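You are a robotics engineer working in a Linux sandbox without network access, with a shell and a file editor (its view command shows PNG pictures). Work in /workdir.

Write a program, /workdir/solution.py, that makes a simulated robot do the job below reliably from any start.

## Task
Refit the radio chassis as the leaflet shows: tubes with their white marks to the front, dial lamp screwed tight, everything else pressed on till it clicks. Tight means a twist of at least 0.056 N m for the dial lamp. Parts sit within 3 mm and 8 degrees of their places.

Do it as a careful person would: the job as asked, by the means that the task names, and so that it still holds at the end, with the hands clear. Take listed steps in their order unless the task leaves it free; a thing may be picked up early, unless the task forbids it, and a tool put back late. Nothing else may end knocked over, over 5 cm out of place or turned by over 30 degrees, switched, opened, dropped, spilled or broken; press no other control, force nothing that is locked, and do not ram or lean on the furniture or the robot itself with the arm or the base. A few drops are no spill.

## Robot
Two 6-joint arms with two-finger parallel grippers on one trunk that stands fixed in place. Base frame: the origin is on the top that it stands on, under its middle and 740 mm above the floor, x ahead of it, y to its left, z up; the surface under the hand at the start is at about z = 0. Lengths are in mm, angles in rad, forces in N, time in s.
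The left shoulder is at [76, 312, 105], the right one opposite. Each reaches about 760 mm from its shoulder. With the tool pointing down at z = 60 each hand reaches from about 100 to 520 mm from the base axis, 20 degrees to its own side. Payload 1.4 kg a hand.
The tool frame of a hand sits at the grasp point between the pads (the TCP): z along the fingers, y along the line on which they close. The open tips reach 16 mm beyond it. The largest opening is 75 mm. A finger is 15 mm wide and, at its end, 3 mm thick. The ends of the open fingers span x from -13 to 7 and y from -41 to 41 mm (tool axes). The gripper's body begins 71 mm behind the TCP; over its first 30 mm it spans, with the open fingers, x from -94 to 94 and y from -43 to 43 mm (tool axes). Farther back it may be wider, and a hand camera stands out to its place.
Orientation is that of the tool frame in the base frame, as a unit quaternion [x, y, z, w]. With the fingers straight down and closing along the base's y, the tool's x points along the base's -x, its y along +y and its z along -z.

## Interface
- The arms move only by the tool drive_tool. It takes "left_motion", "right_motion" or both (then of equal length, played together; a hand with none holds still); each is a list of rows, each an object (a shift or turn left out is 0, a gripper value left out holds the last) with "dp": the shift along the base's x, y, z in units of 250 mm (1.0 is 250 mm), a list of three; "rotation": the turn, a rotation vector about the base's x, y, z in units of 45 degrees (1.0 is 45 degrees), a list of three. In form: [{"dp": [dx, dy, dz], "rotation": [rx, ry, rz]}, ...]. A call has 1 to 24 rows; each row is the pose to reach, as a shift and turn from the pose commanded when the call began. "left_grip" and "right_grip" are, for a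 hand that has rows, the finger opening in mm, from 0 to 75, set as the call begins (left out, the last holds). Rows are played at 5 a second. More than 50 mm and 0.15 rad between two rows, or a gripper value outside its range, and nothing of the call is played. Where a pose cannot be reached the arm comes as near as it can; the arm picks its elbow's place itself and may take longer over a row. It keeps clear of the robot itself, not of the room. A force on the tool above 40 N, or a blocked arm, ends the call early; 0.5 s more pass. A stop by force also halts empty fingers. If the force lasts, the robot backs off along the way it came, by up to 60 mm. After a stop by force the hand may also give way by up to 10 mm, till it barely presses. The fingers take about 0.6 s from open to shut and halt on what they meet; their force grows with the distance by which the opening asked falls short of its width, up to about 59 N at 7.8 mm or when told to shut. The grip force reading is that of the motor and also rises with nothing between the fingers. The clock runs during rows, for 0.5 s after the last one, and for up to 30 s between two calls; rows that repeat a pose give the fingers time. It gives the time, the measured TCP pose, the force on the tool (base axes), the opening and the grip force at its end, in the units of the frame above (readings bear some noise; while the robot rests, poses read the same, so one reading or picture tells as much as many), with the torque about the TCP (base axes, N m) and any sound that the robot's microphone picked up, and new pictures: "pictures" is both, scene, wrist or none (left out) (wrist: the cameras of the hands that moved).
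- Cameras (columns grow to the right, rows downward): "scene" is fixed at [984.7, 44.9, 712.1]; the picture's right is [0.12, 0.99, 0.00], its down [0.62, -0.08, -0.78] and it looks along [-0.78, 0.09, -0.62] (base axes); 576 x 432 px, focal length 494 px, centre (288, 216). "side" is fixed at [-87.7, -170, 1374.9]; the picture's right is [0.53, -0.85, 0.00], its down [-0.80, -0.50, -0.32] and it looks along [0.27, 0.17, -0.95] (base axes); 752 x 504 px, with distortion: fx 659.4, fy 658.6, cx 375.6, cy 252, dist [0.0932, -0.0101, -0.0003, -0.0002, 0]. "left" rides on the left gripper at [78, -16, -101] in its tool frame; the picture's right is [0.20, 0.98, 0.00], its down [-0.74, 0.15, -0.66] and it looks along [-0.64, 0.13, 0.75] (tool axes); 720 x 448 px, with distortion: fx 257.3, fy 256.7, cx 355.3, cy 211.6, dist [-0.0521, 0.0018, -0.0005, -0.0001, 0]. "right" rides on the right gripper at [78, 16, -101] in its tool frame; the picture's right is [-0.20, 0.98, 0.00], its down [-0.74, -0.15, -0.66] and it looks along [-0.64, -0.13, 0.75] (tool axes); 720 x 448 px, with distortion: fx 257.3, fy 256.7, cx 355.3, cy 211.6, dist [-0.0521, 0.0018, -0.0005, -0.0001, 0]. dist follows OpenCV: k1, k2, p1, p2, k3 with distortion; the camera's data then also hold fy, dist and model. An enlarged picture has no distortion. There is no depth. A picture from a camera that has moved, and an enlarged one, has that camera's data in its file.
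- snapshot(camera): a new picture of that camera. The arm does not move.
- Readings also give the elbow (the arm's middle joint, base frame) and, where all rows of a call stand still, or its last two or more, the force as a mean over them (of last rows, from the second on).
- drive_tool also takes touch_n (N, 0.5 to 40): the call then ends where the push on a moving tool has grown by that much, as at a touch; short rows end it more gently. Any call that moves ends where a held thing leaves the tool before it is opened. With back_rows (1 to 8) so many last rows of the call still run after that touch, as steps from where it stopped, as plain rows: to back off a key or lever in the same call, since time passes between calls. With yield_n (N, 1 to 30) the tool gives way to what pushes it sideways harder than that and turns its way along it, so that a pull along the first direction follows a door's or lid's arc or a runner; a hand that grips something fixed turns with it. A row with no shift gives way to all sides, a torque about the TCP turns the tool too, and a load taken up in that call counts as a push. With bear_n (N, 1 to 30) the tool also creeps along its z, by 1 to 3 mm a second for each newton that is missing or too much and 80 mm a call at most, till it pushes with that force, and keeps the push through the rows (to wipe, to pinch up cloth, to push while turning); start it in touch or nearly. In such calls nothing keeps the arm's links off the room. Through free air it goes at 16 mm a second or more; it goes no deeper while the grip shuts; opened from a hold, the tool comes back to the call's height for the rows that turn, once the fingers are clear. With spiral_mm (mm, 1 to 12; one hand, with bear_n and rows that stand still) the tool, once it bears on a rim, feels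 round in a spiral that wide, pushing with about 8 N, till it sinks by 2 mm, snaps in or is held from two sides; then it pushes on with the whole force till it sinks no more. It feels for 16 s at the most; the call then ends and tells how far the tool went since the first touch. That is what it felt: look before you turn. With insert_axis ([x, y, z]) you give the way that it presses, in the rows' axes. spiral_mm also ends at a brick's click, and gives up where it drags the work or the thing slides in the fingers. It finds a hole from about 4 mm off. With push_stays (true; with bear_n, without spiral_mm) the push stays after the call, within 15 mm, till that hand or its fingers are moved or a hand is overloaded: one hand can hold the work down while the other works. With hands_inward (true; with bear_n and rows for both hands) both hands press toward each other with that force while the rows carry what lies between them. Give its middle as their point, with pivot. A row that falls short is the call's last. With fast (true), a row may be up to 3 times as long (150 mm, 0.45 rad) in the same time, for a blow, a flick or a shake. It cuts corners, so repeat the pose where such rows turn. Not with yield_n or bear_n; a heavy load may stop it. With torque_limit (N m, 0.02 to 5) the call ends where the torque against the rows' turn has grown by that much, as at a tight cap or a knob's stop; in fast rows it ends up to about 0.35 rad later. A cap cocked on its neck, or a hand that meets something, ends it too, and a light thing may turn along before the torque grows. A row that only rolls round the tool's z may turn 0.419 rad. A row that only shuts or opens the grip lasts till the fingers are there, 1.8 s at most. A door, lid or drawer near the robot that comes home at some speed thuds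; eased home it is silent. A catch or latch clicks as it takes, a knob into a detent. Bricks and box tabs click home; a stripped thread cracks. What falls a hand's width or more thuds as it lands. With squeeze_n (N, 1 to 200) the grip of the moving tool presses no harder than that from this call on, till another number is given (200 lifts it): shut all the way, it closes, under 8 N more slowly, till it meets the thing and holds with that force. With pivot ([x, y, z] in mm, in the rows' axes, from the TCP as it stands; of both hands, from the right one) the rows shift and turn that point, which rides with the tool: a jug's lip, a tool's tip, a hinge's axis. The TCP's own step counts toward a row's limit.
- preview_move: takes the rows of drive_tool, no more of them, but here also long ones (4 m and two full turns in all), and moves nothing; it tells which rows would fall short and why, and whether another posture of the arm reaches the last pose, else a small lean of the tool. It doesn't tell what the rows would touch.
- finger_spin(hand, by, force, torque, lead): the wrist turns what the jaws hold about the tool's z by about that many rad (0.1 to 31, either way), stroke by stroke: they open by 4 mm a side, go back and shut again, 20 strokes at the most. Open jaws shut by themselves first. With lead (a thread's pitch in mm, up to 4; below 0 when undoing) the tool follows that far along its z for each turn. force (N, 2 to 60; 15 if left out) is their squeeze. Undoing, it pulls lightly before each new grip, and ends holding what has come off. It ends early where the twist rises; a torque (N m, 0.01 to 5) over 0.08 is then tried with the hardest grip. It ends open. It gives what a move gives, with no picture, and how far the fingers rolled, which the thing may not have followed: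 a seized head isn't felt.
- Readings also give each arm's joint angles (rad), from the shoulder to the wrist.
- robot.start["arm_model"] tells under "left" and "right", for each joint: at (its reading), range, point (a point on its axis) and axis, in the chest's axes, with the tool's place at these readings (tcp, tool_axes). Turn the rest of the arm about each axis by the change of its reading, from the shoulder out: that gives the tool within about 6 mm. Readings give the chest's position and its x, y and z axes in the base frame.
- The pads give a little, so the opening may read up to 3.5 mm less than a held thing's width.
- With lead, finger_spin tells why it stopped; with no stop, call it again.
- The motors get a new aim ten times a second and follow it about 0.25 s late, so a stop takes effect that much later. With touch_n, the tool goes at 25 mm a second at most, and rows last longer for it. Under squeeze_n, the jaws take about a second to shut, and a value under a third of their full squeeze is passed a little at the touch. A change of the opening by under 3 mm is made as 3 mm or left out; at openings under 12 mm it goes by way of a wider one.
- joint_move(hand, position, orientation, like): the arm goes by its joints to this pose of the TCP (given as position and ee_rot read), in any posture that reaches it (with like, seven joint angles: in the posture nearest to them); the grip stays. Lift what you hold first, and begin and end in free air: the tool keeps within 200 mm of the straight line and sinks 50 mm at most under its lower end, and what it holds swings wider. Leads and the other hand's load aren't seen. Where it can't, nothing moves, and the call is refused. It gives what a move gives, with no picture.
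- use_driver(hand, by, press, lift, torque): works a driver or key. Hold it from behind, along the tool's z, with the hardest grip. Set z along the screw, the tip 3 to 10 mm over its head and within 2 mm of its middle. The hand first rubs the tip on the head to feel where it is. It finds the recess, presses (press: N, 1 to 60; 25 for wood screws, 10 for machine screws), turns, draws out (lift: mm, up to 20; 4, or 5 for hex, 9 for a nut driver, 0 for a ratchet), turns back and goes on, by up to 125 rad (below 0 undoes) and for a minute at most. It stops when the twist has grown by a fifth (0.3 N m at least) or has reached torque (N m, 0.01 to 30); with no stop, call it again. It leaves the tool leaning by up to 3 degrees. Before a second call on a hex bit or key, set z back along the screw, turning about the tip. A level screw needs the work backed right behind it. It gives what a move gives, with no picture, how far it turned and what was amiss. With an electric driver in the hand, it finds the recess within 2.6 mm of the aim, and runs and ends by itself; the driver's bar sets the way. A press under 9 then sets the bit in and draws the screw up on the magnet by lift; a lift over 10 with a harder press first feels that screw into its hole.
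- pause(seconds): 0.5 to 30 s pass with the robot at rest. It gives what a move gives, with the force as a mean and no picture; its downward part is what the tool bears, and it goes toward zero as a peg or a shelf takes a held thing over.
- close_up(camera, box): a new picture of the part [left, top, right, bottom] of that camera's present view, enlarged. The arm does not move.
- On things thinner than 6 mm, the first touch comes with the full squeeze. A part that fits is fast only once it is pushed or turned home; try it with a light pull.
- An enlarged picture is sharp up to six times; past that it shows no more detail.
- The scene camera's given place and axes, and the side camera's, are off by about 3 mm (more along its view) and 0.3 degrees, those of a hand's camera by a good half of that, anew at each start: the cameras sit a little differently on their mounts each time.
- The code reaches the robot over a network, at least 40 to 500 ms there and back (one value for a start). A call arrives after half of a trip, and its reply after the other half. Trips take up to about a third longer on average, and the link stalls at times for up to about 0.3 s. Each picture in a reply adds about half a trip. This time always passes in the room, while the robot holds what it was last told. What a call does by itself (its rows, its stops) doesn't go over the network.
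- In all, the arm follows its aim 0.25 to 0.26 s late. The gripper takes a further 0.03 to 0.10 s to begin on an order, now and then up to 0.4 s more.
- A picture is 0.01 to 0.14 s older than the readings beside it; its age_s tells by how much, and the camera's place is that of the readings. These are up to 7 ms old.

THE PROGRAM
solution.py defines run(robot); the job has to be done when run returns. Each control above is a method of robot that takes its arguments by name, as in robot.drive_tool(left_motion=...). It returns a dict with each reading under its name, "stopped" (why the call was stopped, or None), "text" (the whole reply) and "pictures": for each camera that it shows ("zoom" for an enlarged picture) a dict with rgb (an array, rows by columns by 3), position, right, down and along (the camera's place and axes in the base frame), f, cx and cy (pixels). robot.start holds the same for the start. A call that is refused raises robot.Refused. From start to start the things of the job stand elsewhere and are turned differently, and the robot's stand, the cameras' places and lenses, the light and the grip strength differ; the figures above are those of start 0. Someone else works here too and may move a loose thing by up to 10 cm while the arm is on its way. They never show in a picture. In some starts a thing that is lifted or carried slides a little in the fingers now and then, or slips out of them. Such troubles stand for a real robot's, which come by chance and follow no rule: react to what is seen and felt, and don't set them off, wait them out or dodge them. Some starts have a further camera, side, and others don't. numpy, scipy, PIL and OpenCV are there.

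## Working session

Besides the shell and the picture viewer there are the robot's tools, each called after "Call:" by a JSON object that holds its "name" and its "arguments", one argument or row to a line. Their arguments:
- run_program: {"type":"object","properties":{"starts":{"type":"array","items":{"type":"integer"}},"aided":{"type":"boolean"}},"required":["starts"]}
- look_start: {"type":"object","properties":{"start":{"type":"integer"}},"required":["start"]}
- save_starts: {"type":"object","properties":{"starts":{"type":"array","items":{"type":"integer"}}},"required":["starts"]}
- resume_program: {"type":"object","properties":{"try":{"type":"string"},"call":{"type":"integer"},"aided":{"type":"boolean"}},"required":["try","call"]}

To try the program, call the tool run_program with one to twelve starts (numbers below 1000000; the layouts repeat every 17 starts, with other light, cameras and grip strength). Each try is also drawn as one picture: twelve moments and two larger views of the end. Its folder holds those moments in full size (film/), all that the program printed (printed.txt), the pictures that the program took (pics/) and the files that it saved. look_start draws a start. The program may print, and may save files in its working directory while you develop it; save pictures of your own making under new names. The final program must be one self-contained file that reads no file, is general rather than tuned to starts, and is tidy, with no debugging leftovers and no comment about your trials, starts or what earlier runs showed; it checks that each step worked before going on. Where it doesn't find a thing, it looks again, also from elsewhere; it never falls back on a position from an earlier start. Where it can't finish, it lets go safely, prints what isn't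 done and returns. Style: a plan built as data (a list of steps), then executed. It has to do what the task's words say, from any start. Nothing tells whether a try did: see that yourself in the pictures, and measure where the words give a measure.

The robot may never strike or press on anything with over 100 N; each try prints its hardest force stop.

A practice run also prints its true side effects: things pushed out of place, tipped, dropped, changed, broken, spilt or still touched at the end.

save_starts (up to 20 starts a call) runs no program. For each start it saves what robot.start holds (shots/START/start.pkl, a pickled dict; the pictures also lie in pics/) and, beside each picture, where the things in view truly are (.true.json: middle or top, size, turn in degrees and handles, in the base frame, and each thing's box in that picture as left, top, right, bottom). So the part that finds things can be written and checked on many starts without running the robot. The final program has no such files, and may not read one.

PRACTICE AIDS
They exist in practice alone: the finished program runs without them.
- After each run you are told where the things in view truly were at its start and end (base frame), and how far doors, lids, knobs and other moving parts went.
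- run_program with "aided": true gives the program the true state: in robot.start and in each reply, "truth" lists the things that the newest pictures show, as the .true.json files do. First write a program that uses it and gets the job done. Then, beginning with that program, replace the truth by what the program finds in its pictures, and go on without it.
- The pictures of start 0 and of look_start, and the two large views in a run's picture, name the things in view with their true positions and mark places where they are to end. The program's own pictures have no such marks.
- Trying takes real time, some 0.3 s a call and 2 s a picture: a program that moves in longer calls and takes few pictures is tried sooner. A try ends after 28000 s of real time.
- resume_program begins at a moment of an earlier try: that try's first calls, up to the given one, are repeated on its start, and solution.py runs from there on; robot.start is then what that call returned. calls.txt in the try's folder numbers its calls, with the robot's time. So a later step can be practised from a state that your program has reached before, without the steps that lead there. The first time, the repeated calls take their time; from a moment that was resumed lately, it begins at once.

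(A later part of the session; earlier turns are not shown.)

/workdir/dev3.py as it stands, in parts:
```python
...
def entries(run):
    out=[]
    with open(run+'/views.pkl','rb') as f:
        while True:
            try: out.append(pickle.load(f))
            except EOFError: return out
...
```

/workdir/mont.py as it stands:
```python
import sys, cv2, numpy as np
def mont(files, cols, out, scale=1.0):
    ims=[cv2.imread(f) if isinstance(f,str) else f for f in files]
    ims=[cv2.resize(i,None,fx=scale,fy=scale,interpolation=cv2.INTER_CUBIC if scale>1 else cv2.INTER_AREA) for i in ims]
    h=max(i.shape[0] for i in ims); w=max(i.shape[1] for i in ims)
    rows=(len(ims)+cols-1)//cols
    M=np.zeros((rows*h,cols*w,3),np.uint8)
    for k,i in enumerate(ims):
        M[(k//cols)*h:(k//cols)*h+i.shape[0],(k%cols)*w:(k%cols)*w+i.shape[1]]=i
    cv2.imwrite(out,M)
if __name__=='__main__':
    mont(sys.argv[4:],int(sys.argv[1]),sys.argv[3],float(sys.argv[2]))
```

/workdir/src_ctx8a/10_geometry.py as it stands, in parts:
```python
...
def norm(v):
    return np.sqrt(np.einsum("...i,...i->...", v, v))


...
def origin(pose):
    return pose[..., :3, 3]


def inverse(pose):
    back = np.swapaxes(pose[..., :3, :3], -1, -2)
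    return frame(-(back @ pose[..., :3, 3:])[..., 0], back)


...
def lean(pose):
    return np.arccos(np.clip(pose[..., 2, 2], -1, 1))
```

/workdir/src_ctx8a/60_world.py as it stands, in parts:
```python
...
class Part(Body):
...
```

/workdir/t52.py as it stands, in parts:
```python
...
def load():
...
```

```bash
cd /workdir && sed -n 350,520p runs/021_start50/log.txt | grep -v "  look \|   fit " | cut -c1-230
```

```text
 398  771   plan cover@[ 346. -208.   27.] lean 89  right h50 pitch  110 -> rest [ 278. -251.   27.] lean 90 cost 13.0  q [ 17.   5.  31. -51. -16. -43.] | [  3.  -8.  42. -41.  17.  70.] 3.8s
 398  771   plan cover@[ 262. -207.   26.] lean 89  left  h42 pitch   50 -> rest [ 290. -180.    9.] lean 0 cost 11.0  q [-84.  53. -27. -37. -37. 108.] | [-62.  27.   8. -85.  11.   8.] 3.0s
 404  797   again True [1.11, 1.11, 0.93, 0.0, 0.0] cover@[ 261. -206.   27.] lean 90 turned 1 T[ 1. -1.  0.] z27 tilt 90 yaw -9.0
 404  797   plan cover@[ 346. -208.   27.] lean 89  right h42 pitch  100 -> rest [ 382. -271.   27.] lean 90 cost 12.8  q [ 20.  10.  24. -43.  -9. -41.] | [ -6.  10.  24. -31.   8. 108.] 3.9s
 404  797   plan cover@[ 261. -206.   27.] lean 90 insp right h50 pitch  -60 -> rest [ 290. -180.    9.] lean 0 cost 11.2  q [ 36. -29.  59. -53.  18.  40.] | [  69.   -7.   68.  -71.   57. -101.] 3.5s
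 404  797 TAKE real 1538 cpu 89
 410  812     grip 0 -> 34.3
 412  814 DELIVER real 1562 cpu 89
 418  826     hover 12.0 [-1.8 -0.9  5.1] [-0.5  1.   0.2] miss 3.0 T[-0. -0. -2.] z43 tilt 2 yaw 246.0
 420  830     press 2 [ 0.1 -2.6  3.1] [-2.2 -0.1 -0. ] F [-1.8  0.5  2.9] w 34.3 T[ 1. -1. -2.] z41 tilt 2 yaw 246.0
 423  833     grip 49 -> 48.6
 424  835   plan cover@[ 346. -208.   27.] lean 89  right h42 pitch  110 -> rest [ 382. -391.   18.] lean 90 cost 12.1  q [ 16.   4.  32. -51. -16. -44.] | [-22.  17.  18. -34.  19.  92.] 4.0s
 424  835   plan cover@[ 290. -183.   40.] lean 0  right h42 pitch   30 -> SEAT [430.   0.  49.] lean 0 cost 2.7  q [ 34. -15.  44. -50.  20.  46.] | [ 42.  30. -16. -38.  18.  39.] 0.1s
 428  845   again True [0.91, 0.91, 0.61, 0.0, 0.0] cover@[ 290. -183.   40.] lean 0 turned 0 T[-1. -0. -0.] z40 tilt 0 yaw 246.0
 428  845   plan cover@[ 346. -208.   27.] lean 89  right h42 pitch  110 -> rest [ 278. -251.   27.] lean 90 cost 13.1  q [ 16.   4.  32. -52. -16. -44.] | [  5.  -8.  43. -41.  17.  72.] 3.7s
 428  845   plan cover@[ 290. -183.   40.] lean 0 insp right h42 pitch   30 -> SEAT [430.   0.  49.] lean 0 cost 2.7  q [ 25. -21.  50. -59.  -4.  -3.] | [ 42.  30. -16. -38.  18.  39.] 0.1s
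 428  845 TAKE real 1627 cpu 99
 434  858     grip 0 -> 34.7
 436  860 DELIVER real 1652 cpu 99
 443  868     hover 99 [ 1.1  0.  49.9] [-0.   0.6  0.1] miss 1.1 T[-1.  1.  0.] z130 tilt 0 yaw 216.0
 448  873     hover 56 [-0.   0.  10.2] [-0.3  0.3  0.1] miss 0.3 T[-0. -0. -1.] z89 tilt 0 yaw 216.0
 450  876     press 6 [-0.5  0.3  1.7] [-0.4  0.3  0.2] F [1.6 2.3 8.2] w 34.7 T[ 0. -1. -1.] z81 tilt 0 yaw 216.0
 451  878     press 12 [0.6 1.1 2. ] [-0.1 -0.1  0.3] F [ 0.9  1.  12.3] w 34.7 T[-1. -1. -1.] z81 tilt 0 yaw 216.0
 452  880    [drive_tool] heard: snap
 452  880     press 18 [0.6 1.4 1.6] [ 0.1 -0.2  0.3] F [ 0.6  0.6 17.4] w 34.7 T[-1. -1. -2.] z80 tilt 0 yaw 216.0
 455  883     grip 49 -> 49.0
 457  885   plan cover@[ 346. -208.   27.] lean 89  right h42 pitch  100 -> rest [ 302. -229.   27.] lean 90 cost 9.5  q [ 20.  10.  25. -43.  -9. -41.] | [ 28.  -2.  37. -37. -12. -83.] 3.1s
 463  905   again True [1.11, 1.03, 1.11, 0.0, 0.0] cover@[ 347. -208.   26.] lean 90 turned 1 T[ 0. -0.  1.] z27 tilt 90 yaw 64.0
 463  905   plan cover@[ 347. -208.   26.] lean 90 insp right h42 pitch  100 -> rest [ 302. -229.   27.] lean 90 cost 10.0  q [ 20.  10.  24. -43.  -9. -42.] | [ 28.  -2.  37. -36. -12. -83.] 3.1s
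 463  905 TAKE real 1743 cpu 108
 471  928     grip 0 -> 34.3
 473  930 DELIVER real 1776 cpu 108
 478  936     hover 30.299999999999997 [-0.8 -0.2  8. ] [ 0.1  0.4 -0.2] miss 2.4 T[ 0. -1. -0.] z35 tilt 91 yaw 116.0
 480  940     press 2 [-3.7 -2.2 -0.6] [-0.6  1.9 -0.4] F [2.2 0.5 2.7] w 34.3 T[1. 0. 0.] z27 tilt 91 yaw 116.0
 483  943     grip 49 -> 49.3
 484  944   plan cover@[ 287. -201.   27.] lean 90  left  h42 pitch  -50 -> rest [ 290. -180.    9.] lean 0 cost 5.0  q [-65.  36.  -6. -70.   3.   1.] | [-81.  52. -25. -37. -48. 103.] 0.3s
 488  951   again False [0.0, 0.0, 0.0, 0.0, 0.0] cover@[ 291. -201.   28.] lean 86 turned 13 T[43. 18. -1.] z27 tilt 90 yaw 110.0
 488  951   found cover@[ 334. -182.   27.] lean 90 T[ 0. -1.  0.] z27 tilt 90 yaw 110.0
 488  951   plan cover@[ 334. -182.   27.] lean 90  right h42 pitch  -90 -> rest [ 302. -171.   27.] lean 90 cost 8.7  q [ 16.   9.  27. -36.  -1.  84.] | [ 27.   4.  32. -36.  -2. -39.] 2.9s
 492  963   again True [1.02, 1.02, 0.87, 0.73, 0.0] cover@[ 334. -183.   27.] lean 90 turned 0 T[ 0. -0.  0.] z27 tilt 90 yaw 110.0
 492  963   plan cover@[ 334. -183.   27.] lean 90 insp left  h50 pitch  -60 -> rest [ 290. -180.    9.] lean 0 cost 9.5  q [-59.  43. -23. -51.   5.   6.] | [-83.  52. -21. -43. -58. 103.] 2.2s
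 492  963 TAKE real 1838 cpu 117
 506  990     grip 0 -> 34.0
 508  992 DELIVER real 1882 cpu 117
 513 1002    [drive_tool] left hand out of reach, approached as far as the arm can: row 3 (row 3: the arm would meet the other arm; short by 5.0 mm and 0.0 rad)
 515 1002     hover 12.0 [-1.3 -0.1 14.8] [-0.1  1.1 -0.3] miss 2.3 T[ 0.  0. -1.] z54 tilt 1 yaw 74.0
 516 1004    [drive_tool] left hand out of reach, approached as far as the arm can: row 3 (row 3: the arm would meet the other arm; short by 11.0 mm and 0.017 rad)
 518 1006    [drive_tool] left hand out of reach, approached as far as the arm can: row 3 (row 3: the arm would meet the other arm; short by 10.0 mm and 0.0 rad)
Setback in 'press on coil cover 2 of 2': a pose was out of reach.
 519 1007 RECOVER real 1912 cpu 118
 521 1009 DELIVER real 1916 cpu 118
 521 1009     replanned [ 290. -180.    9.] lean 0 False
 525 1015    [drive_tool] left hand out of reach, approached as far as the arm can: row 3 (row 3: the arm would meet the other arm; short by 4.0 mm and 0.0 rad)
 527 1016     hover 12.0 [-1.7 -0.8 18.8] [-0.6  0.9 -0.1] miss 2.5 T[-0. -1. -1.] z58 tilt 1 yaw 74.0
 528 1017    [drive_tool] left hand out of reach, approached as far as the arm can: row 2 (row 2: the arm would meet the other arm; short by 4.0 mm and 0.0 rad)
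Setback in 'press on coil cover 2 of 2': a pose was out of reach.
 529 1018 RECOVER real 1935 cpu 121
 531 1021 DELIVER real 1940 cpu 121
 531 1021     replanned [ 319. -212.   27.] lean 90 False
 537 1035     hover 30.299999999999997 [-3.5  1.   3.7] [0.7 0.5 0. ] miss 3.7 T[1. 1. 1.] z32 tilt 89 yaw 183.0
 539 1038     press 2 [-4.2  2.6  0.5] [1.1 0.5 0. ] F [ 0.8 -2.1  4.9] w 34.0 T[ 2.  0. -0.] z28 tilt 89 yaw 188.0
 542 1041     grip 49 -> 49.0
 543 1043   plan cover@[ 286. -198.   27.] lean 90  right h42 pitch   50 -> SEAT [ 430. -108.   49.] lean 0 cost 3.5  q [ 63.  -9.  62. -57.  38. -95.] | [ 13.  20.   5. -40. -50. -70.] 0.1s
 549 1058   again True [1.14, 1.14, 1.05, 0.0, 0.0] cover@[ 286. -199.   26.] lean 90 turned 0 T[1. 0. 1.] z27 tilt 90 yaw 156.0
 549 1058   plan cover@[ 286. -199.   26.] lean 90 insp right h42 pitch   50 -> SEAT [ 430. -108.   49.] lean 0 cost 3.8  q [ 62. -10.  63. -58.  37. -96.] | [ 13.  20.   4. -40. -50. -70.] 0.1s
 549 1058 TAKE real 2005 cpu 126
Setback in 'press on coil cover 2 of 2': the coil cover is not where it was.
 555 1072 RECOVER real 2023 cpu 126
 557 1074     grip 63 -> 62.9
 558 1076   plan cover@[ 285. -199.   26.] lean 90  left  h50 pitch  -50 -> rest [ 130. -140.    0.] lean 0 cost 5.8  q [-73.  42. -20. -51. -28. -43.] | [-60.  39.  -1. -38.  52. -89.] 0.7s
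 562 1082   again True [1.12, 1.03, 1.12, 0.0, 0.0] cover@[ 283. -207.   27.] lean 91 turned 1 T[-0. -1.  0.] z27 tilt 90 yaw 157.0
 562 1082   plan cover@[ 283. -207.   27.] lean 91 insp left  h50 pitch  -50 -> rest [ 130. -140.    0.] lean 0 cost 5.7  q [-74.  43. -21. -51. -29. -44.] | [-60.  39.  -1. -38.  52. -89.] 0.8s
 562 1082 TAKE real 2038 cpu 129
 576 1107     grip 0 -> 34.3
 578 1109 DELIVER real 2076 cpu 129
```

View /workdir/runs/021_start50/film/07_743s.png

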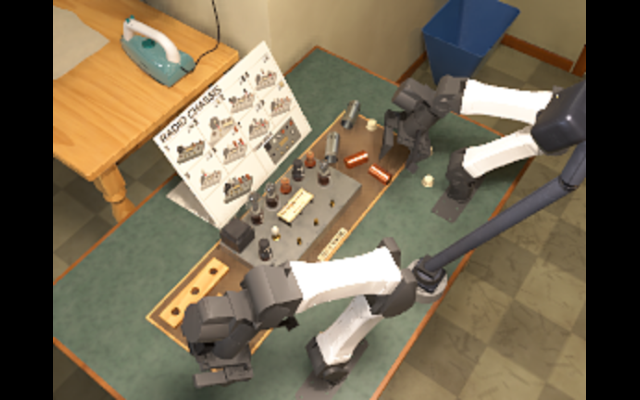

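```bash
cd /workdir && cat dev3.py | head -90 | cut -c1-220; sed -n 505,520p runs/021_start50/log.txt | cut -c1-200
```

```text
"online helpers"
from dev2 import *
import os
cv2.setNumThreads(1)
class DevLink(Link):
    def __init__(s,robot): super().__init__(robot); s.n=0; s.log=[]; s.known=set()
    def call(s,control,**k):
        r=super().call(control,**k); s.n+=1
        extra=[l for l in r['text'].split('\n') if l.strip() and not any(l.startswith(p) for p in('left_','right_','chest','clock','taken','3.0','left joints','right joints'))]
        if extra: print('   [%d t%.0f %s]'%(s.n,s.readings['clock'],control),' | '.join(extra)[:500])
        s.log.append(dict(n=s.n,control=control,args=k,text=r['text'],state={x:v for x,v in r.items() if x not in('pictures','arm_model','text')}))
        return r
class DevEyes(Eyes):
    def __init__(s,*a): super().__init__(*a); s.entries=[]
    def look(s,arm):
        before=arm.tool; v=super().look(arm); d=difference(before,arm.tool); w=s.world
        print(s.link.n,'t%.0f look'%s.link.readings['clock'],arm.side,'q%.2f n%d'%(v.fit.quality,v.fit.count),d[:3].round(1),(d[3:]/DEG).round(1))
        pic=s.link.readings['pictures'][arm.side]
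        s.entries.append(dict(n=s.link.n,side=arm.side,pic={**pic,'rgb':cv2.imencode('.png',pic['rgb'])[1]},pose=v.pose,tool=arm.tool,opening=arm.opening,parts=[(p.kind,p.pose.copy()) for p in w.parts],load=w.parts.index
        with open('views.pkl','ab') as f: pickle.dump(s.entries.pop(),f)
        return v
def entries(run):
    out=[]
    with open(run+'/views.pkl','rb') as f:
        while True:
            try: out.append(pickle.load(f))
            except EOFError: return out
def review(e):
    v=View({**e['pic'],'rgb':cv2.imdecode(e['pic']['rgb'],1)},e['pose']); v.hide([apply(e['tool'],h) for h in hand_hulls(e['opening'])],3); return v
def reworld(e):
    w=mkworld(e['board'],e['chassis'],e['leaflet']); w.parts=[Part(k,p) for k,p in e['parts']]; return w
def survey_world(S):
    E=entries('runs/012_start%d'%S); w=reworld(E[-1]); lf=[t for e in E for t in e['truth'] if 'leaflet' in t['name']]
    if lf: w.leaflet.pose=flat_pose(lf[0],-96)
    w.parts=[]; return [review(e) for e in E],w
def start_no(): return int(os.getcwd().split('start')[-1])
def draw(view,bodies,others=(),k=1,col=(0,255,0),im=None):
    if im is None: im=cv2.resize(view.rgb[...,::-1],None,fx=k,fy=k,interpolation=cv2.INTER_CUBIC)
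    for b in bodies:
        P,T,f=b.shape.edges(origin(inverse(b.pose)@view.pose)); P=apply(b.pose,P[f]); P=P[view.sees(P,[*bodies,*others])]
        for u in view.project(P): cv2.circle(im,tuple(((u+.5)*k*16-8).astype(int)),14,col,-1,cv2.LINE_AA,4)
    return im
def crop(im,view,pt,half,k=1):
    u=(view.project(np.array(pt,float))+.5)*k
    return cv2.warpAffine(im,np.array([[1,0,half-u[0]],[0,1,half-u[1]]],float),(2*half,2*half))
from mont import mont
def aided_job(robot):
    link=DevLink(robot); w=truth_world(layout_truth(start_no()%17)); job=Job(link,w); job.eyes=DevEyes(link,w); return job
SURVEY={'left':[(0,100,49),(0,-20,49),(20,330,30),(-20,300,30),(-190,150,0),(170,200,0)],'right':[(0,-100,49),(0,-150,30),(0,-320,9),(-170,-300,0),(170,-330,0),(-190,-80,0),(170,-60,0)]}
def survey(job,sides=('left','right')):
    eyes=[]
    for arm in job.arms:
        if arm.side not in sides: continue
        for t in SURVEY[arm.side]:
            t=apply(job.world.board.pose,np.array(t,float)); v=job.view_of(arm,t,290,eyes)
            if v is None: print('no viewpoint',arm.side,t)
            else: eyes.append(origin(v.pose))
    job.unseen=[]
import sys,traceback
def truth_of(job,part):
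    T=[t for t in job.link.readings.get('truth',[]) if part.kind in t['name']]
    return min(T,key=lambda t:norm(np.array(t['centre'])-part.middle)) if T else None
def report(job,arm,part,goal,tag):
    d=difference(goal,part.pose); t=truth_of(job,part)
    print('  %d %-8s'%(job.link.n,tag),d[:3].round(1),(d[3:]/DEG).round(1),'F',arm.read('ft_force'),'w',arm.opening,'| truth-est',t and ((np.array(t['centre'])-part.middle).round(1),t['centre'][2],t['tilt'],t['yaw']))
def _refit(s,part,views,prior,about=None):
    b=part.pose.copy(); f=Eyes.refit(s,part,views,prior,about); d=difference(b,part.pose)
    print('      fit',part.kind,'q%.2f n%d'%(f.quality,f.count),d[:3].round(1),(d[3:]/DEG).round(1)); return f
DevEyes.refit=_refit
def logged(f):
    def run(robot):
        out=sys.stdout; sys.stdout=open('log.txt','w',buffering=1); job=aided_job(robot); t0=time.process_time()
        try: f(job)
        except Exception: traceback.print_exc(file=sys.stdout); print(traceback.format_exc()[-120:],file=out)
        finally: pickle.dump(job.link.log,open('log.pkl','wb')); print('cpu',time.process_time()-t0); sys.stdout=out
    return run
def choose(job,kind,at):
    seat=job.world.chassis.pose@shift(*at,KINDS[kind].seat)
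    opts=[(plan_carry(job.arms,job.world,p,seat),p) for p in job.world.parts if p.kind==kind and not p.fitted]
    c,p=min(opts,key=lambda o:o[0].cost if o[0] else 1e9); print('PLAN',kind,at,describe(c,p)); return c,p
def zoom(job,arm,name):
    cv2.imwrite(name+'.png',job.link.call('close_up',camera=arm.side,box=[235,60,475,260])['pictures']['zoom']['rgb'][...,::-1])
def zoom_view(job,arm,view,point,half,name):
    u=view.project(np.array(point,float)); h=half*view.focal[0]/norm(point-origin(view.pose))
    box=[int(max(0,u[0]-h*1.3)),int(max(0,u[1]-h)),int(min(720,u[0]+h*1.3)),int(min(448,u[1]+h))]
    base=camera_pose(job.link.readings['pictures'][arm.side]); pics=job.link.readings['pictures']
    z=job.link.call('close_up',camera=arm.side,box=box)['pictures']['zoom']; job.link.readings['pictures']=pics
    with open('zooms.pkl','ab') as f: pickle.dump(dict(name=name,pic=z,pose=view.pose@inverse(base)@camera_pose(z),truth=job.link.readings.get('truth')),f)
def zooms(run):
    out=[]
 568 1099   look l q0.71 n266 ch q0.67 n197 [0.4 0.8 0.1] [-0.1  0.1 -0.2]
 568 1099       fit cover q0.81 n86 [-1.1  0.  -0. ] [0.  0.  0.2] T[ 1. -1.  0.] z27 tilt 90 yaw 157.0
 570 1101   look l q0.75 n171 ch q0.70 n110 [ 1.1 -0.1  0.1] [ 0.  -0.1  0. ]
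 570 1101       fit cover q0.77 n77 [-0.9  0.1 -0.1] [ 0.   0.1 -0.1] T[ 2. -1.  0.] z27 tilt 90 yaw 157.0
 572 1102   look l q0.73 n159 ch q0.70 n97 [ 0.2 -0.6  0.3] [-0.3 -0.2  0.3]
 572 1102       fit cover q0.80 n76 [ 1.1 -0.7  0. ] [0.  0.1 0.1] T[1. 0. 0.] z27 tilt 90 yaw 157.0
 574 1104   look l q0.72 n173 ch q0.69 n110 [-0.6  1.2 -0.5] [ 0.3  0.1 -0.2]
 574 1104       fit cover q0.77 n77 [-1.1  0.6 -0. ] [ 0.   0.  -0.1] T[ 2. -1.  0.] z27 tilt 90 yaw 157.0
 576 1107     grip 0 -> 34.3
 577 1107   look l q0.74 n195 ch q0.72 n133 [-0.4 -1.   0.6] [-0.1  0.  -0. ]
 577 1107       fit cover q0.78 n46 [-0.9 -1.1 -0. ] [0.  0.1 0. ] T[ 4. -0.  0.] z27 tilt 90 yaw 157.0
 578 1109 DELIVER real 2076 cpu 129
 580 1114   look l q0.84 n40 ch q0.02 n1 [ 0.6  0.9 -0.2] [-0.1 -0.  -0. ]
 580 1114       fit cover q0.85 n48 [-0.1  0.  -1. ] [-0.1  0.2 -0. ] T[-0. -1. -2.] z72 tilt 1 yaw 259.0
 583 1117   look l q0.85 n35 ch q0.85 n1 [-0.  0. -0.] [-0.  0. -0.]
 583 1117       fit cover q0.85 n96 [-0.2  0.1 -1.2] [-0.1  0.2 -0. ] T[-0. -0. -2.] z37 tilt 1 yaw 259.0
```

```bash
cd /workdir && cat > t70.py <<'EOF'
from dev4 import *
import glob,re
for run in sorted(glob.glob('runs/021_*')):
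    L=pickle.load(open(run+'/log.pkl','rb')); E=entries(run); byn={l['n']:l for l in L}
    out=[]
    for a,b in zip(E,E[1:]):
        # look, one drive, look; preceded by joint_move
        if b['n']-a['n']==2 and byn.get(a['n']-1,{}).get('control')=='joint_move' and a['load'] is None and b['load'] is None and a['side']==b['side']:
            ps_=[Part(k,p) for k,p in b['parts']]
            p=min(ps_,key=lambda p:norm(p.middle-origin(b['tool'])))
            loc=inverse(b['tool'])@p.pose
            # y offset of axis at closest point to TCP
            ax=loc[:3,2]; o=origin(loc); t=-(o@ax); c=o+t*ax
            out.append('%s%s%.1f/%.0f'%(p.kind[:2],'L' if lean(p.pose)>1 else '',c[1],(b['opening']-2*p.shape.high[0])/2))
    print(run[-3:],' '.join(out))
EOF
python3 t70.py
```

```text
117 shL1.1/10 la0.5/10 la-0.5/10 bl0.1/7 bl-0.2/7 sm-0.0/8 sm0.4/5 la0.2/10 coL0.2/6 co-0.7/9 coL1.0/9 co1.3/9 shL-0.2/5 sh0.6/10 shL-0.5/10 shL-0.0/10 sh1.5/10 kn0.3/5 kn0.6/5 kn0.6/5
t35 la0.8/10 la0.9/10 bl0.3/7 bl-0.1/6 sm-1.7/8 sm0.0/5 la-0.1/10 coL-1.3/9 coL0.9/9 co1.4/9 coL-1.0/9 coL-1.4/6 shL-3.9/7 shL-0.2/10 shL0.3/10 sh0.3/10 kn-0.8/3 kn-0.5/5 kn-1.0/3
t36 coL1.1/9 la-0.9/10 la-0.2/10 bl0.7/6 bl-0.4/6 sm-0.9/8 sm0.6/5 la-0.1/10 co0.1/9 coL-0.8/6 coL-1.2/6 co-0.2/9 shL-0.4/10 shL-0.1/10 shL0.4/10 shL-0.9/10 sh0.1/10 kn-0.5/5 kn-0.1/8 kn-0.5/5
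t39 la0.2/10 la1.1/10 bl0.7/7 bl-0.2/6 sm0.2/5 sm-0.1/8 la-1.7/10 coL0.1/9 co-1.9/9 coL0.6/6 shL0.2/5 sh-2.1/10 shL-0.1/10 sh0.3/10 kn-0.9/8 kn0.0/5 kn-0.4/5
t40 coL-1.1/6 la-0.4/10 la0.2/10 bl0.3/7 bl-0.0/7 sm1.0/8 sm0.7/5 la-0.8/10 coL0.4/6 co0.2/9 coL-0.6/9 co0.1/9 shL-0.4/7 shL0.1/10 sh-0.1/10 kn1.1/8 kn-0.4/8 kn0.2/5
t42 la-0.3/10 la0.1/10 bl-0.5/6 bl0.2/7 bl0.7/7 sm-0.2/8 sm0.3/8 sm0.4/5 la-0.3/10 coL-1.8/9 coL-1.1/9 coL-0.4/3 shL0.7/4 shL-1.4/4 shL-0.7/10 sh-0.7/10 kn0.4/8 kn0.3/5 kn0.5/5
t43 shL0.1/7 la0.2/10 la-0.6/10 bl-0.2/7 bl-1.1/7 sm-0.1/8 sm-0.2/8 la0.9/10 coL0.0/9 coL-0.2/6 co-0.5/9 coL-0.4/6 coL-0.2/6 shL-0.8/5 shL0.7/7 sh-0.5/7 kn0.4/8 kn-0.1/5 kn0.9/5
t44 coL1.4/4 shL-1.2/10 laL1.6/19 laL-0.1/5 la0.1/10 bl0.3/7 bl0.6/7 sm-0.2/8 sm0.3/5 la-0.6/10 coL1.0/9 co0.5/9 coL-0.8/6 co1.1/6 sh0.2/10 shL-1.1/10 sh1.6/10 kn1.4/5 kn-1.3/3 kn0.3/3
t45 coL1.2/9 shL-1.3/10
t47 coL3.0/9 shL-1.8/7 shL0.3/10 la0.6/10 la0.1/10 bl0.0/7 bl-0.9/7 sm-0.2/8 sm-0.7/5 la-0.8/10 coL2.0/9 co0.7/9 coL1.7/9 coL0.4/6 sh0.4/10 sh2.8/10 sh-0.1/10 kn1.8/5 kn-1.1/5 kn-0.4/3
t48 la-0.5/10 la0.6/10 bl-1.1/7 bl-1.0/6 sm-1.0/8 sm0.4/5 la0.6/10 coL-0.4/9 co0.4/9 coL0.8/9 coL-0.9/6 co0.2/9 shL1.0/10 shL-0.5/10 shL0.8/10 sh0.3/8 shL-1.6/10 shL1.1/10 sh-0.7/10 kn0.5/8 kn0.1/5 kn-1.4/5
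t50 la0.0/10 la0.7/10 la0.2/10 bl-0.5/6 bl-1.1/7 sm-0.1/8 sm-0.1/5 la-0.8/10 coL3.0/6 coL1.3/9 co-0.2/9 coL-0.2/6 coL2.3/3 coL-2.5/6 coL1.0/9 co0.2/9 shL0.3/10 sh-0.1/10 shL-0.8/5 sh1.5/10 kn-0.7/5 kn0.7/8 kn0.2/3
```

```bash
cd /workdir && sed -n 368,432p runs/021_start47/log.txt | grep -v "  look " | cut -c1-200; echo ======; grep -n -i -B3 -A6 "slid" runs/021_start42/log.txt | cut -c1-200 | head -50
```

```text
 393  877   again True [1.1, 1.1, 1.0, 1.0, 0.0] cover@[ 439. -363.   26.] lean 89 turned 1 T[-1.  0.  1.] z27 tilt 89 yaw 88.0
 393  877   plan cover@[ 267. -201.   27.] lean 90  right h42 pitch  -90 -> rest [ 299. -212.   27.] lean 90 cost 10.2  q [ 31.  -2.  38. -34.   0. -83.] | [ 19.   4.  33. -34.   0.  39.] 2.2s
 393  877   plan cover@[ 439. -363.   26.] lean 89 insp right h50 pitch   60 -> rest [ 410. -280.    9.] lean 0 cost 6.3  q [ 11.  35.   0. -27.  29. -80.] | [-18.  22.  13. -28. -59. -97.] 0.6s
 393  877 TAKE real 1644 cpu 62
 397  891       fit cover q0.73 n73 [-0.6 -0.4  0. ] [ 0.   0.  -0.7] T[-1.  1.  1.] z27 tilt 89 yaw 88.0
 399  894       fit cover q0.67 n72 [-0.1 -0.2  0. ] [ 0.  -0.  -0.9] T[-1.  1.  1.] z27 tilt 89 yaw 88.0
 400  896     grip 0 -> 34.3
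 401  896       fit cover q0.66 n53 [-0.1 -0.5  0. ] [-0.   0.  -0.3] T[0. 2. 1.] z27 tilt 90 yaw 90.0
 402  899 DELIVER real 1677 cpu 62
 403  905    [drive_tool] stopped in row 22 (right hand): the held thing left the tool; the commanded pose is now the measured one
Setback in 'press on coil cover 1 of 2': stopped in row 22 (right hand): the held thing left the tool; the commanded pose is now the measured one.
 404  906 RECOVER real 1688 cpu 62
 406  909     grip 14 -> 13.9
 407  911   MISSING cover 1
 409  916   found cover@[ 400. -296.   40.] lean 0 T[-1.  1. -0.] z40 tilt 0 yaw 2.0
 409  916   plan cover@[ 267. -201.   27.] lean 90  right h42 pitch  -90 -> rest [ 299. -212.   27.] lean 90 cost 9.9  q [ 32.  -1.  38. -34.  -0. -82.] | [ 19.   4.  33. -34.   0.  40.] 2.6s
 409  916   plan cover@[ 400. -296.   40.] lean 0  right h42 pitch   30 -> SEAT [408. -10.  49.] lean 0 cost 1.0  q [ -6.  12.  19. -41. -27. -65.] | [ 43.  29. -13. -36.  20.  37.] 0.1s
 413  927   again True [1.02, 1.02, 0.62, 0.0, 0.0] cover@[ 400. -296.   40.] lean 0 turned 0 T[-1.  1. -0.] z40 tilt 0 yaw 2.0
 413  927   plan cover@[ 267. -201.   27.] lean 90  right h42 pitch  -90 -> rest [ 299. -212.   27.] lean 90 cost 9.8  q [ 32.  -1.  38. -34.   0. -83.] | [ 19.   4.  33. -34.   0.  39.] 2.6s
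 413  927   plan cover@[ 400. -296.   40.] lean 0 insp right h42 pitch   30 -> SEAT [408. -10.  49.] lean 0 cost 1.0  q [ -6.  12.  18. -41. -27. -65.] | [ 43.  29. -13. -36.  20.  37.] 0.1s
 413  927 TAKE real 1720 cpu 69
 416  934       fit cover q0.79 n88 [0.4 0.8 0. ] [-0.1  0.1 -0. ] T[-1.  0. -0.] z40 tilt 0 yaw 2.0
 418  938       fit cover q0.71 n88 [-0.3  0.6  0.1] [-0.1  0.1 -0. ] T[-1. -1. -0.] z40 tilt 0 yaw 2.0
 419  940     grip 0 -> 35.0
 420  940       fit cover q0.70 n57 [ 0.4 -0.5  0.1] [-0.1  0.1 -0. ] T[-1. -1. -0.] z40 tilt 0 yaw 2.0
 421  943 DELIVER real 1745 cpu 70
 423  948       fit cover q0.79 n58 [-0.8  0.1  0.6] [0.  0.6 0. ] T[-1.  0. -0.] z157 tilt 1 yaw -58.0
 426  952       fit cover q0.78 n116 [-1.1  0.1  0.6] [-0.   0.7 -0. ] T[-1.  0. -0.] z131 tilt 1 yaw -58.0
 426  952     hover 99 [-0.9  0.6 51.2] [-0.3  0.8  0.5] miss 1.1 T[-1.  0. -0.] z131 tilt 1 yaw -58.0
 428  955       fit cover q0.77 n116 [-1.   0.1  0.6] [ 0.   0.7 -0. ] T[-1. -0. -1.] z89 tilt 1 yaw -59.0
 434  965     hover 56 [-0.1  0.7  8.4] [-0.2  0.2 -0.2] miss 0.6 T[ 0. -1.  2.] z90 tilt 1 yaw -59.0
 436  969     press 6 [-0.1 -0.4  0.2] [-0.6  0.6 -0.2] F [0.7 2.5 7.9] w 35.0 T[-0. -0.  1.] z81 tilt 1 yaw -59.0
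 437  971     press 12 [0.9 0.3 0.7] [-0.   0.  -0.2] F [ 0.8  2.1 12.6] w 35.0 T[-1. -0.  0.] z81 tilt 1 yaw -59.0
 438  973     press 18 [-0.3  1.8  1.6] [ 0.1 -0.2  0.1] F [-0.2 -0.6 15.4] w 35.0 T[ 0. -2. -1.] z81 tilt 1 yaw -59.0
 439  975    [drive_tool] heard: snap
 439  975     press 24 [-1.7  0.4 -0.7] [-0.2  0.   0.1] F [-0.7 -0.7 22.7] w 35.0 T[ 2. -1.  1.] z80 tilt 0 yaw -59.0
 441  977       fit cover q0.77 n102 [-0.4 -0.   0.7] [-0.   0.3  0. ] T[-1.  0. -1.] z80 tilt 0 yaw -59.0
 442  979     grip 49 -> 48.8
 444  982       fit cover q0.82 n88 [0.  0.  1.1] [0.1 0.1 0. ] T[-0. -0. -1.] z80 tilt 0 yaw -59.0
 444  982   plan cover@[ 267. -201.   27.] lean 90  right h42 pitch  -90 -> rest [ 282. -171.   27.] lean 90 cost 9.2  q [ 32.  -1.  38. -34.   0. -83.] | [ 29.   4.  33. -34.   0. -41.] 2.3s
 448  994   again True [1.15, 1.15, 0.93, 0.0, 0.0] cover@[ 269. -200.   27.] lean 89 turned 1 T[-1.  1. -0.] z27 tilt 90 yaw -65.0
 448  994   plan cover@[ 269. -200.   27.] lean 89 insp right h42 pitch  -90 -> rest [ 299. -212.   27.] lean 90 cost 6.9  q [ 33.  -1.  38. -34.   1. -82.] | [ 19.   4.  33. -34.   0.  39.] 2.2s
 448  994 TAKE real 1843 cpu 76
 452 1009       fit cover q0.14 n88 [0. 0. 0.] [0. 0. 0.] T[ 15. -51.  -0.] z27 tilt 90 yaw 106.0
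Setback in 'press on coil cover 2 of 2': the coil cover is not where it was.
 452 1009 RECOVER real 1860 cpu 77
 454 1013     grip 69 -> 69.0
 455 1015   plan cover@[ 269. -200.   27.] lean 89  right h42 pitch  -90 -> rest [ 299. -212.   27.] lean 90 cost 10.0  q [ 33.  -1.  38. -34.   1. -82.] | [ 19.   4.  33. -34.   0.  39.] 2.6s
======
673- 731 1207 DELIVER real 2405 cpu 145
674- 733 1210   look r q0.75 n283 ch q0.71 n213 [ 1.  -0.4  0.1] [-0.   0.4 -0.1]
675- 733 1210       fit knob q0.40 n42 [-0.1  0.1 -0.5] [-0.1 -0.1  0. ] T[-1.  1.  1.] z109 tilt 1 yaw 128.0
676: 733 1210       slid? [ 3.6  0.2 -3.2] [ 0.  3. -0.] T[-1.  1.  1.] z109 tilt 1 yaw 128.0
677- 735 1212   look r q0.76 n296 ch q0.73 n220 [-0.5  0.3 -0.3] [0.  0.1 0.2]
678- 735 1212       fit knob q0.40 n84 [-0.2  0.1 -0.6] [-0.1 -0.1 -0. ] T[-2.  0.  2.] z124 tilt 1 yaw 124.0
679- 737 1214   look r q0.75 n287 ch q0.72 n214 [ 0.7 -0.4 -0. ] [-0.  -0.1 -0.1]
680- 737 1214       fit knob q0.43 n84 [-0.4  0.3 -0.7] [0.1 0.2 0. ] T[-1.  0.  1.] z111 tilt 0 yaw 127.0
681: 737 1214       slid? [ 4.9  0.3 -5.8] [0.  2.8 0. ] T[-1.  0.  1.] z111 tilt 0 yaw 127.0
682- 739 1216   look r q0.77 n292 ch q0.73 n222 [-0.4  0.6  0.3] [-0.  -0.1  0. ]
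683- 739 1216       fit knob q0.44 n84 [-0.6  0.5 -1.1] [0.3 0.5 0. ] T[-1.  0.  2.] z125 tilt 1 yaw 123.0
684: 739 1216       SLID [ 4.1  0.2 -5.7] [ 0.1  1.5 -0. ] T[-1.  0.  2.] z125 tilt 1 yaw 123.0
685- 741 1218   look r q0.75 n277 ch q0.72 n208 [ 0.3 -0.7 -0.6] [-0.  -0.1  0. ]
686- 741 1218       fit knob q0.61 n88 [ 0.2 -0.1 -0.1] [-0.2 -0.3 -0. ] T[ 3. -2. -3.] z108 tilt 2 yaw 127.0
687- 744 1220   look r q0.75 n251 ch q0.70 n181 [-0.1 -0.2  0.6] [ 0.1  0.  -0.1]
688- 744 1220       fit knob q0.65 n88 [ 0.2 -0.1 -0.1] [-0.2 -0.3 -0. ] T[ 3. -2. -3.] z87 tilt 2 yaw 127.0
689- 750 1227     hover 74 [ 0.6  1.1 15.2] [ 0.3 -0.1 -0.3] miss 0.8 T[ 3. -2. -3.] z87 tilt 2 yaw 127.0
690- 752 1230     press 6 [ 0.1  1.6 13.8] [ 0.   0.4 -0.2] F [2.5 1.  9.3] w 25.4 T[ 3. -3. -3.] z86 tilt 2 yaw 127.0
```

```bash
cd /workdir && sed -n 555,660p runs/021_start48/log.txt | grep -v "  look " | cut -c1-180
```

```text
 593 1142       fit shield q0.63 n73 [2.7 1.2 0. ] [-0.   0.1 -0. ] T[-2. -6.  1.] z54 tilt 180 yaw 256.0
 595 1144       fit shield q0.58 n74 [-0.8 -0.8  0. ] [-0.   0.1 -0. ] T[-1. -5.  1.] z54 tilt 180 yaw 256.0
 597 1147     grip 0 -> 37.7
 598 1147       fit shield q0.68 n26 [ 1.2 -0.5  0. ] [-0. -0.  0.] T[-0. -5.  1.] z54 tilt 180 yaw 256.0
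 599 1150 DELIVER real 2282 cpu 127
 601 1155       fit shield q0.59 n25 [0.  0.1 0.1] [-0.1 -0.   0. ] T[-1.  1.  4.] z75 tilt 91 yaw -68.0
 603 1158    [drive_tool] the right forearm leant on something, up to 14 N
 604 1158       fit shield q0.58 n50 [0.1 0.2 0.3] [-0.1 -0.1  0. ] T[-2.  1.  4.] z63 tilt 92 yaw -68.0
 604 1158     hover 31.699999999999996 [ 2.1  2.7 31.2] [ 2.  -1.4 -0.2] miss 0.4 T[-2.  1.  4.] z63 tilt 92 yaw -68.0
 605 1161    [drive_tool] the right forearm leant on something, up to 16 N
 606 1162    [drive_tool] the right forearm leant on something, up to 16 N
 606 1162     press 2 [ 5.5  6.3 28.3] [ 2.9 -2.4 -0.1] F [-0.6 -0.7  3.6] w 37.7 T[-2.  0.  4.] z60 tilt 92 yaw -68.0
 607 1164    [drive_tool] the right forearm leant on something, up to 14 N
 608 1164       fit shield q0.60 n50 [0.1 0.2 0.4] [-0.1 -0.   0. ] T[-2.  1.  4.] z59 tilt 93 yaw -68.0
 609 1166    [drive_tool] the right forearm leant on something, up to 9 N
 610 1166       fit shield q0.62 n50 [0.1 0.2 0.4] [-0.1 -0.1  0. ] T[-2.  1.  4.] z59 tilt 93 yaw -68.0
 611 1168    [drive_tool] the right forearm leant on something, up to 9 N
 612 1169     hover 31.699999999999996 [ 3.9  5.8 28.3] [ 3.3 -1.6 -0.5] miss 3.9 T[-2.  1.  5.] z60 tilt 93 yaw -69.0
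 613 1171    [drive_tool] the right forearm leant on something, up to 14 N
 614 1173    [drive_tool] the right forearm leant on something, up to 14 N
 614 1173     press 2 [ 5.9  8.9 25.9] [ 4.1 -2.4 -0.4] F [0.1 0.1 4.5] w 37.7 T[-2. -0.  5.] z57 tilt 93 yaw -69.0
 615 1174    [drive_tool] the right forearm leant on something, up to 13 N
 616 1174       fit shield q0.65 n50 [0.  0.2 0.5] [-0.2 -0.1  0. ] T[-2. -0.  3.] z56 tilt 94 yaw -69.0
 617 1177    [drive_tool] the right forearm leant on something, up to 8 N
 618 1177       fit shield q0.64 n50 [0.  0.2 0.4] [-0.2 -0.1  0. ] T[-3. -1.  4.] z57 tilt 93 yaw -69.0
 619 1178    [drive_tool] the right forearm leant on something, up to 9 N
 622 1182     hover 31.699999999999996 [ 5.3  5.9 26.3] [ 4.  -2.1 -0.5] miss 4.8 T[-2. -0.  4.] z57 tilt 94 yaw -69.0
 623 1184    [drive_tool] the right forearm leant on something, up to 12 N
 624 1186    [drive_tool] the right forearm leant on something, up to 12 N
 624 1186     press 2 [ 7.2  7.7 25.2] [ 4.1 -1.9 -0.7] F [0.5 0.  4.7] w 37.7 T[-3.  0.  5.] z56 tilt 94 yaw -69.0
 625 1187    [drive_tool] the right forearm leant on something, up to 12 N
 626 1187       fit shield q0.63 n50 [0.  0.1 0.5] [-0.1 -0.1  0. ] T[-2. -0.  4.] z56 tilt 94 yaw -69.0
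 627 1189    [drive_tool] the right forearm leant on something, up to 11 N
 628 1189       fit shield q0.63 n50 [0.1 0.2 0.5] [-0.1 -0.1  0. ] T[-2. -0.  4.] z55 tilt 93 yaw -68.0
 629 1191    [drive_tool] the right forearm leant on something, up to 11 N
 634 1197     hover 31.699999999999996 [ 3.7  6.7 27.2] [ 4.1 -0.3 -1.4] miss 4.8 T[-4.  1.  4.] z57 tilt 94 yaw -70.0
 635 1199    [drive_tool] the right forearm leant on something, up to 13 N
 636 1200    [drive_tool] the right forearm leant on something, up to 14 N
 636 1200     press 2 [ 6.7  8.4 24.6] [ 4.9 -2.2 -1. ] F [-0.5 -0.1  4.4] w 37.7 T[-3.  0.  4.] z54 tilt 94 yaw -70.0
 637 1202    [drive_tool] the right forearm leant on something, up to 13 N
 638 1202       fit shield q0.67 n50 [0.  0.2 0.5] [-0.1 -0.1  0. ] T[-2. -0.  4.] z54 tilt 94 yaw -70.0
 639 1204    [drive_tool] the right forearm leant on something, up to 8 N
 640 1204       fit shield q0.67 n50 [0.  0.2 0.6] [-0.2 -0.1  0. ] T[-2. -1.  3.] z56 tilt 93 yaw -69.0
 641 1206    [drive_tool] the right forearm leant on something, up to 9 N
 646 1212     hover 31.699999999999996 [ 5.3  6.5 25. ] [ 5.3 -0.9 -1.5] miss 5.3 T[-4.  0.  4.] z54 tilt 95 yaw -70.0
 647 1214    [drive_tool] the right forearm leant on something, up to 11 N
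 648 1216    [drive_tool] the right forearm leant on something, up to 13 N
 648 1216     press 2 [ 8.5  8.9 24.4] [ 5.2 -2.4 -1. ] F [-0.1 -0.9  4.2] w 37.7 T[-2. -1.  3.] z53 tilt 95 yaw -70.0
 649 1217    [drive_tool] the right forearm leant on something, up to 13 N
 650 1217       fit shield q0.67 n50 [0.1 0.1 0.6] [-0.1 -0.1  0. ] T[-2. -1.  4.] z54 tilt 95 yaw -70.0
 651 1220    [drive_tool] the right forearm leant on something, up to 9 N
 652 1220       fit shield q0.66 n50 [0.1 0.1 0.6] [-0.1 -0.   0. ] T[-2. -0.  4.] z57 tilt 93 yaw -69.0
 653 1221    [drive_tool] the right forearm leant on something, up to 9 N
 658 1227     hover 31.699999999999996 [ 4.4  6.7 25.3] [ 5.1 -1.6 -1.2] miss 5.0 T[-3.  0.  3.] z54 tilt 95 yaw -70.0
 659 1229    [drive_tool] the right forearm leant on something, up to 11 N
 660 1231    [drive_tool] the right forearm leant on something, up to 13 N
 660 1231     press 2 [ 5.5  7.5 25.8] [ 4.7 -2.  -1. ] F [ 0.8 -0.8  3.7] w 37.7 T[-3.  0.  3.] z55 tilt 94 yaw -69.0
 661 1232    [drive_tool] the right forearm leant on something, up to 12 N
 662 1232       fit shield q0.67 n50 [0.  0.1 0.6] [-0.1 -0.1  0. ] T[-2. -0.  4.] z55 tilt 94 yaw -69.0
Setback in 'press on tube shield 2 of 2': the tube shield did not go home.
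 662 1232 RECOVER real 2599 cpu 131
 664 1236 DELIVER real 2606 cpu 131
 664 1236     replanned [ 313. -139.   29.] lean 90 False
 666 1240       fit shield q0.68 n50 [0.  0.1 0.6] [-0.1 -0.   0. ] T[-2. -0.  4.] z73 tilt 91 yaw -68.0
 669 1244       fit shield q0.68 n50 [0.  0.1 0.5] [-0.1 -0.   0. ] T[-2.  0.  4.] z42 tilt 91 yaw -68.0
 669 1244     hover 31.699999999999996 [-1.3  0.5  9.6] [ 0.4  0.3 -0.1] miss 2.5 T[-2.  0.  4.] z42 tilt 91 yaw -68.0
 671 1248     press 2 [-3.1 -1.4  0.5] [-0.9  1.5 -0.2] F [0.  1.7 2.4] w 37.7 T[-2.  0.  4.] z33 tilt 90 yaw -67.0
 673 1250       fit shield q0.74 n50 [-0.   0.1  0.5] [-0.2 -0.1  0. ] T[-2. -0.  3.] z33 tilt 90 yaw -68.0
 674 1252     grip 46 -> 46.5
 675 1254   plan shield@[ 327. -181.   29.] lean 90  right h58 pitch   50 -> rest [370. -40.   9.] lean 0 cost 5.5  q [ -4.  28.  19. -26. -33.  56.] | [ 52.   8.  28. -73.  38.  3
 679 1262   again True [1.02, 0.96, 1.03, 0.0, 0.0] shield@[ 334. -177.   30.] lean 91 turned 1 T[-0. -1. -1.] z29 tilt 90 yaw -67.0
 679 1262   plan shield@[ 334. -177.   30.] lean 91 insp right h58 pitch   50 -> rest [370. -40.   9.] lean 0 cost 5.5  q [ -3.  29.  18. -27. -35.  56.] | [ 52.   8.  28. -73.  38
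 679 1262 TAKE real 2659 cpu 136
 683 1272       fit shield q0.72 n94 [1.  0.3 0. ] [ 0.   0.  -0.3] T[-1. -1. -1.] z29 tilt 90 yaw -67.0
 685 1274       fit shield q0.67 n93 [ 0.  -0.1  0. ] [ 0.   0.  -0.1] T[-1. -1. -1.] z29 tilt 90 yaw -67.0
 686 1277     grip 0 -> 38.0
 687 1277       fit shield q0.70 n59 [-0.3 -0.3 -0. ] [-0.  -0.  -0.5] T[-1. -0. -1.] z29 tilt 90 yaw -68.0
 688 1279 DELIVER real 2682 cpu 136
 690 1284       fit shield q0.72 n60 [ 0.9 -0.1 -0.4] [-0.1 -0.5  0. ] T[-1.  0. -0.] z109 tilt 0 yaw -15.0
 693 1288       fit shield q0.70 n120 [ 1.1 -0.1 -0.5] [-0.  -0.6  0. ] T[-0.  0.  0.] z62 tilt 1 yaw -15.0
 693 1288     hover 12.0 [-1.9 -0.6  8.2] [0.1 0.3 0.1] miss 3.0 T[-0.  0.  0.] z62 tilt 1 yaw -15.0
```

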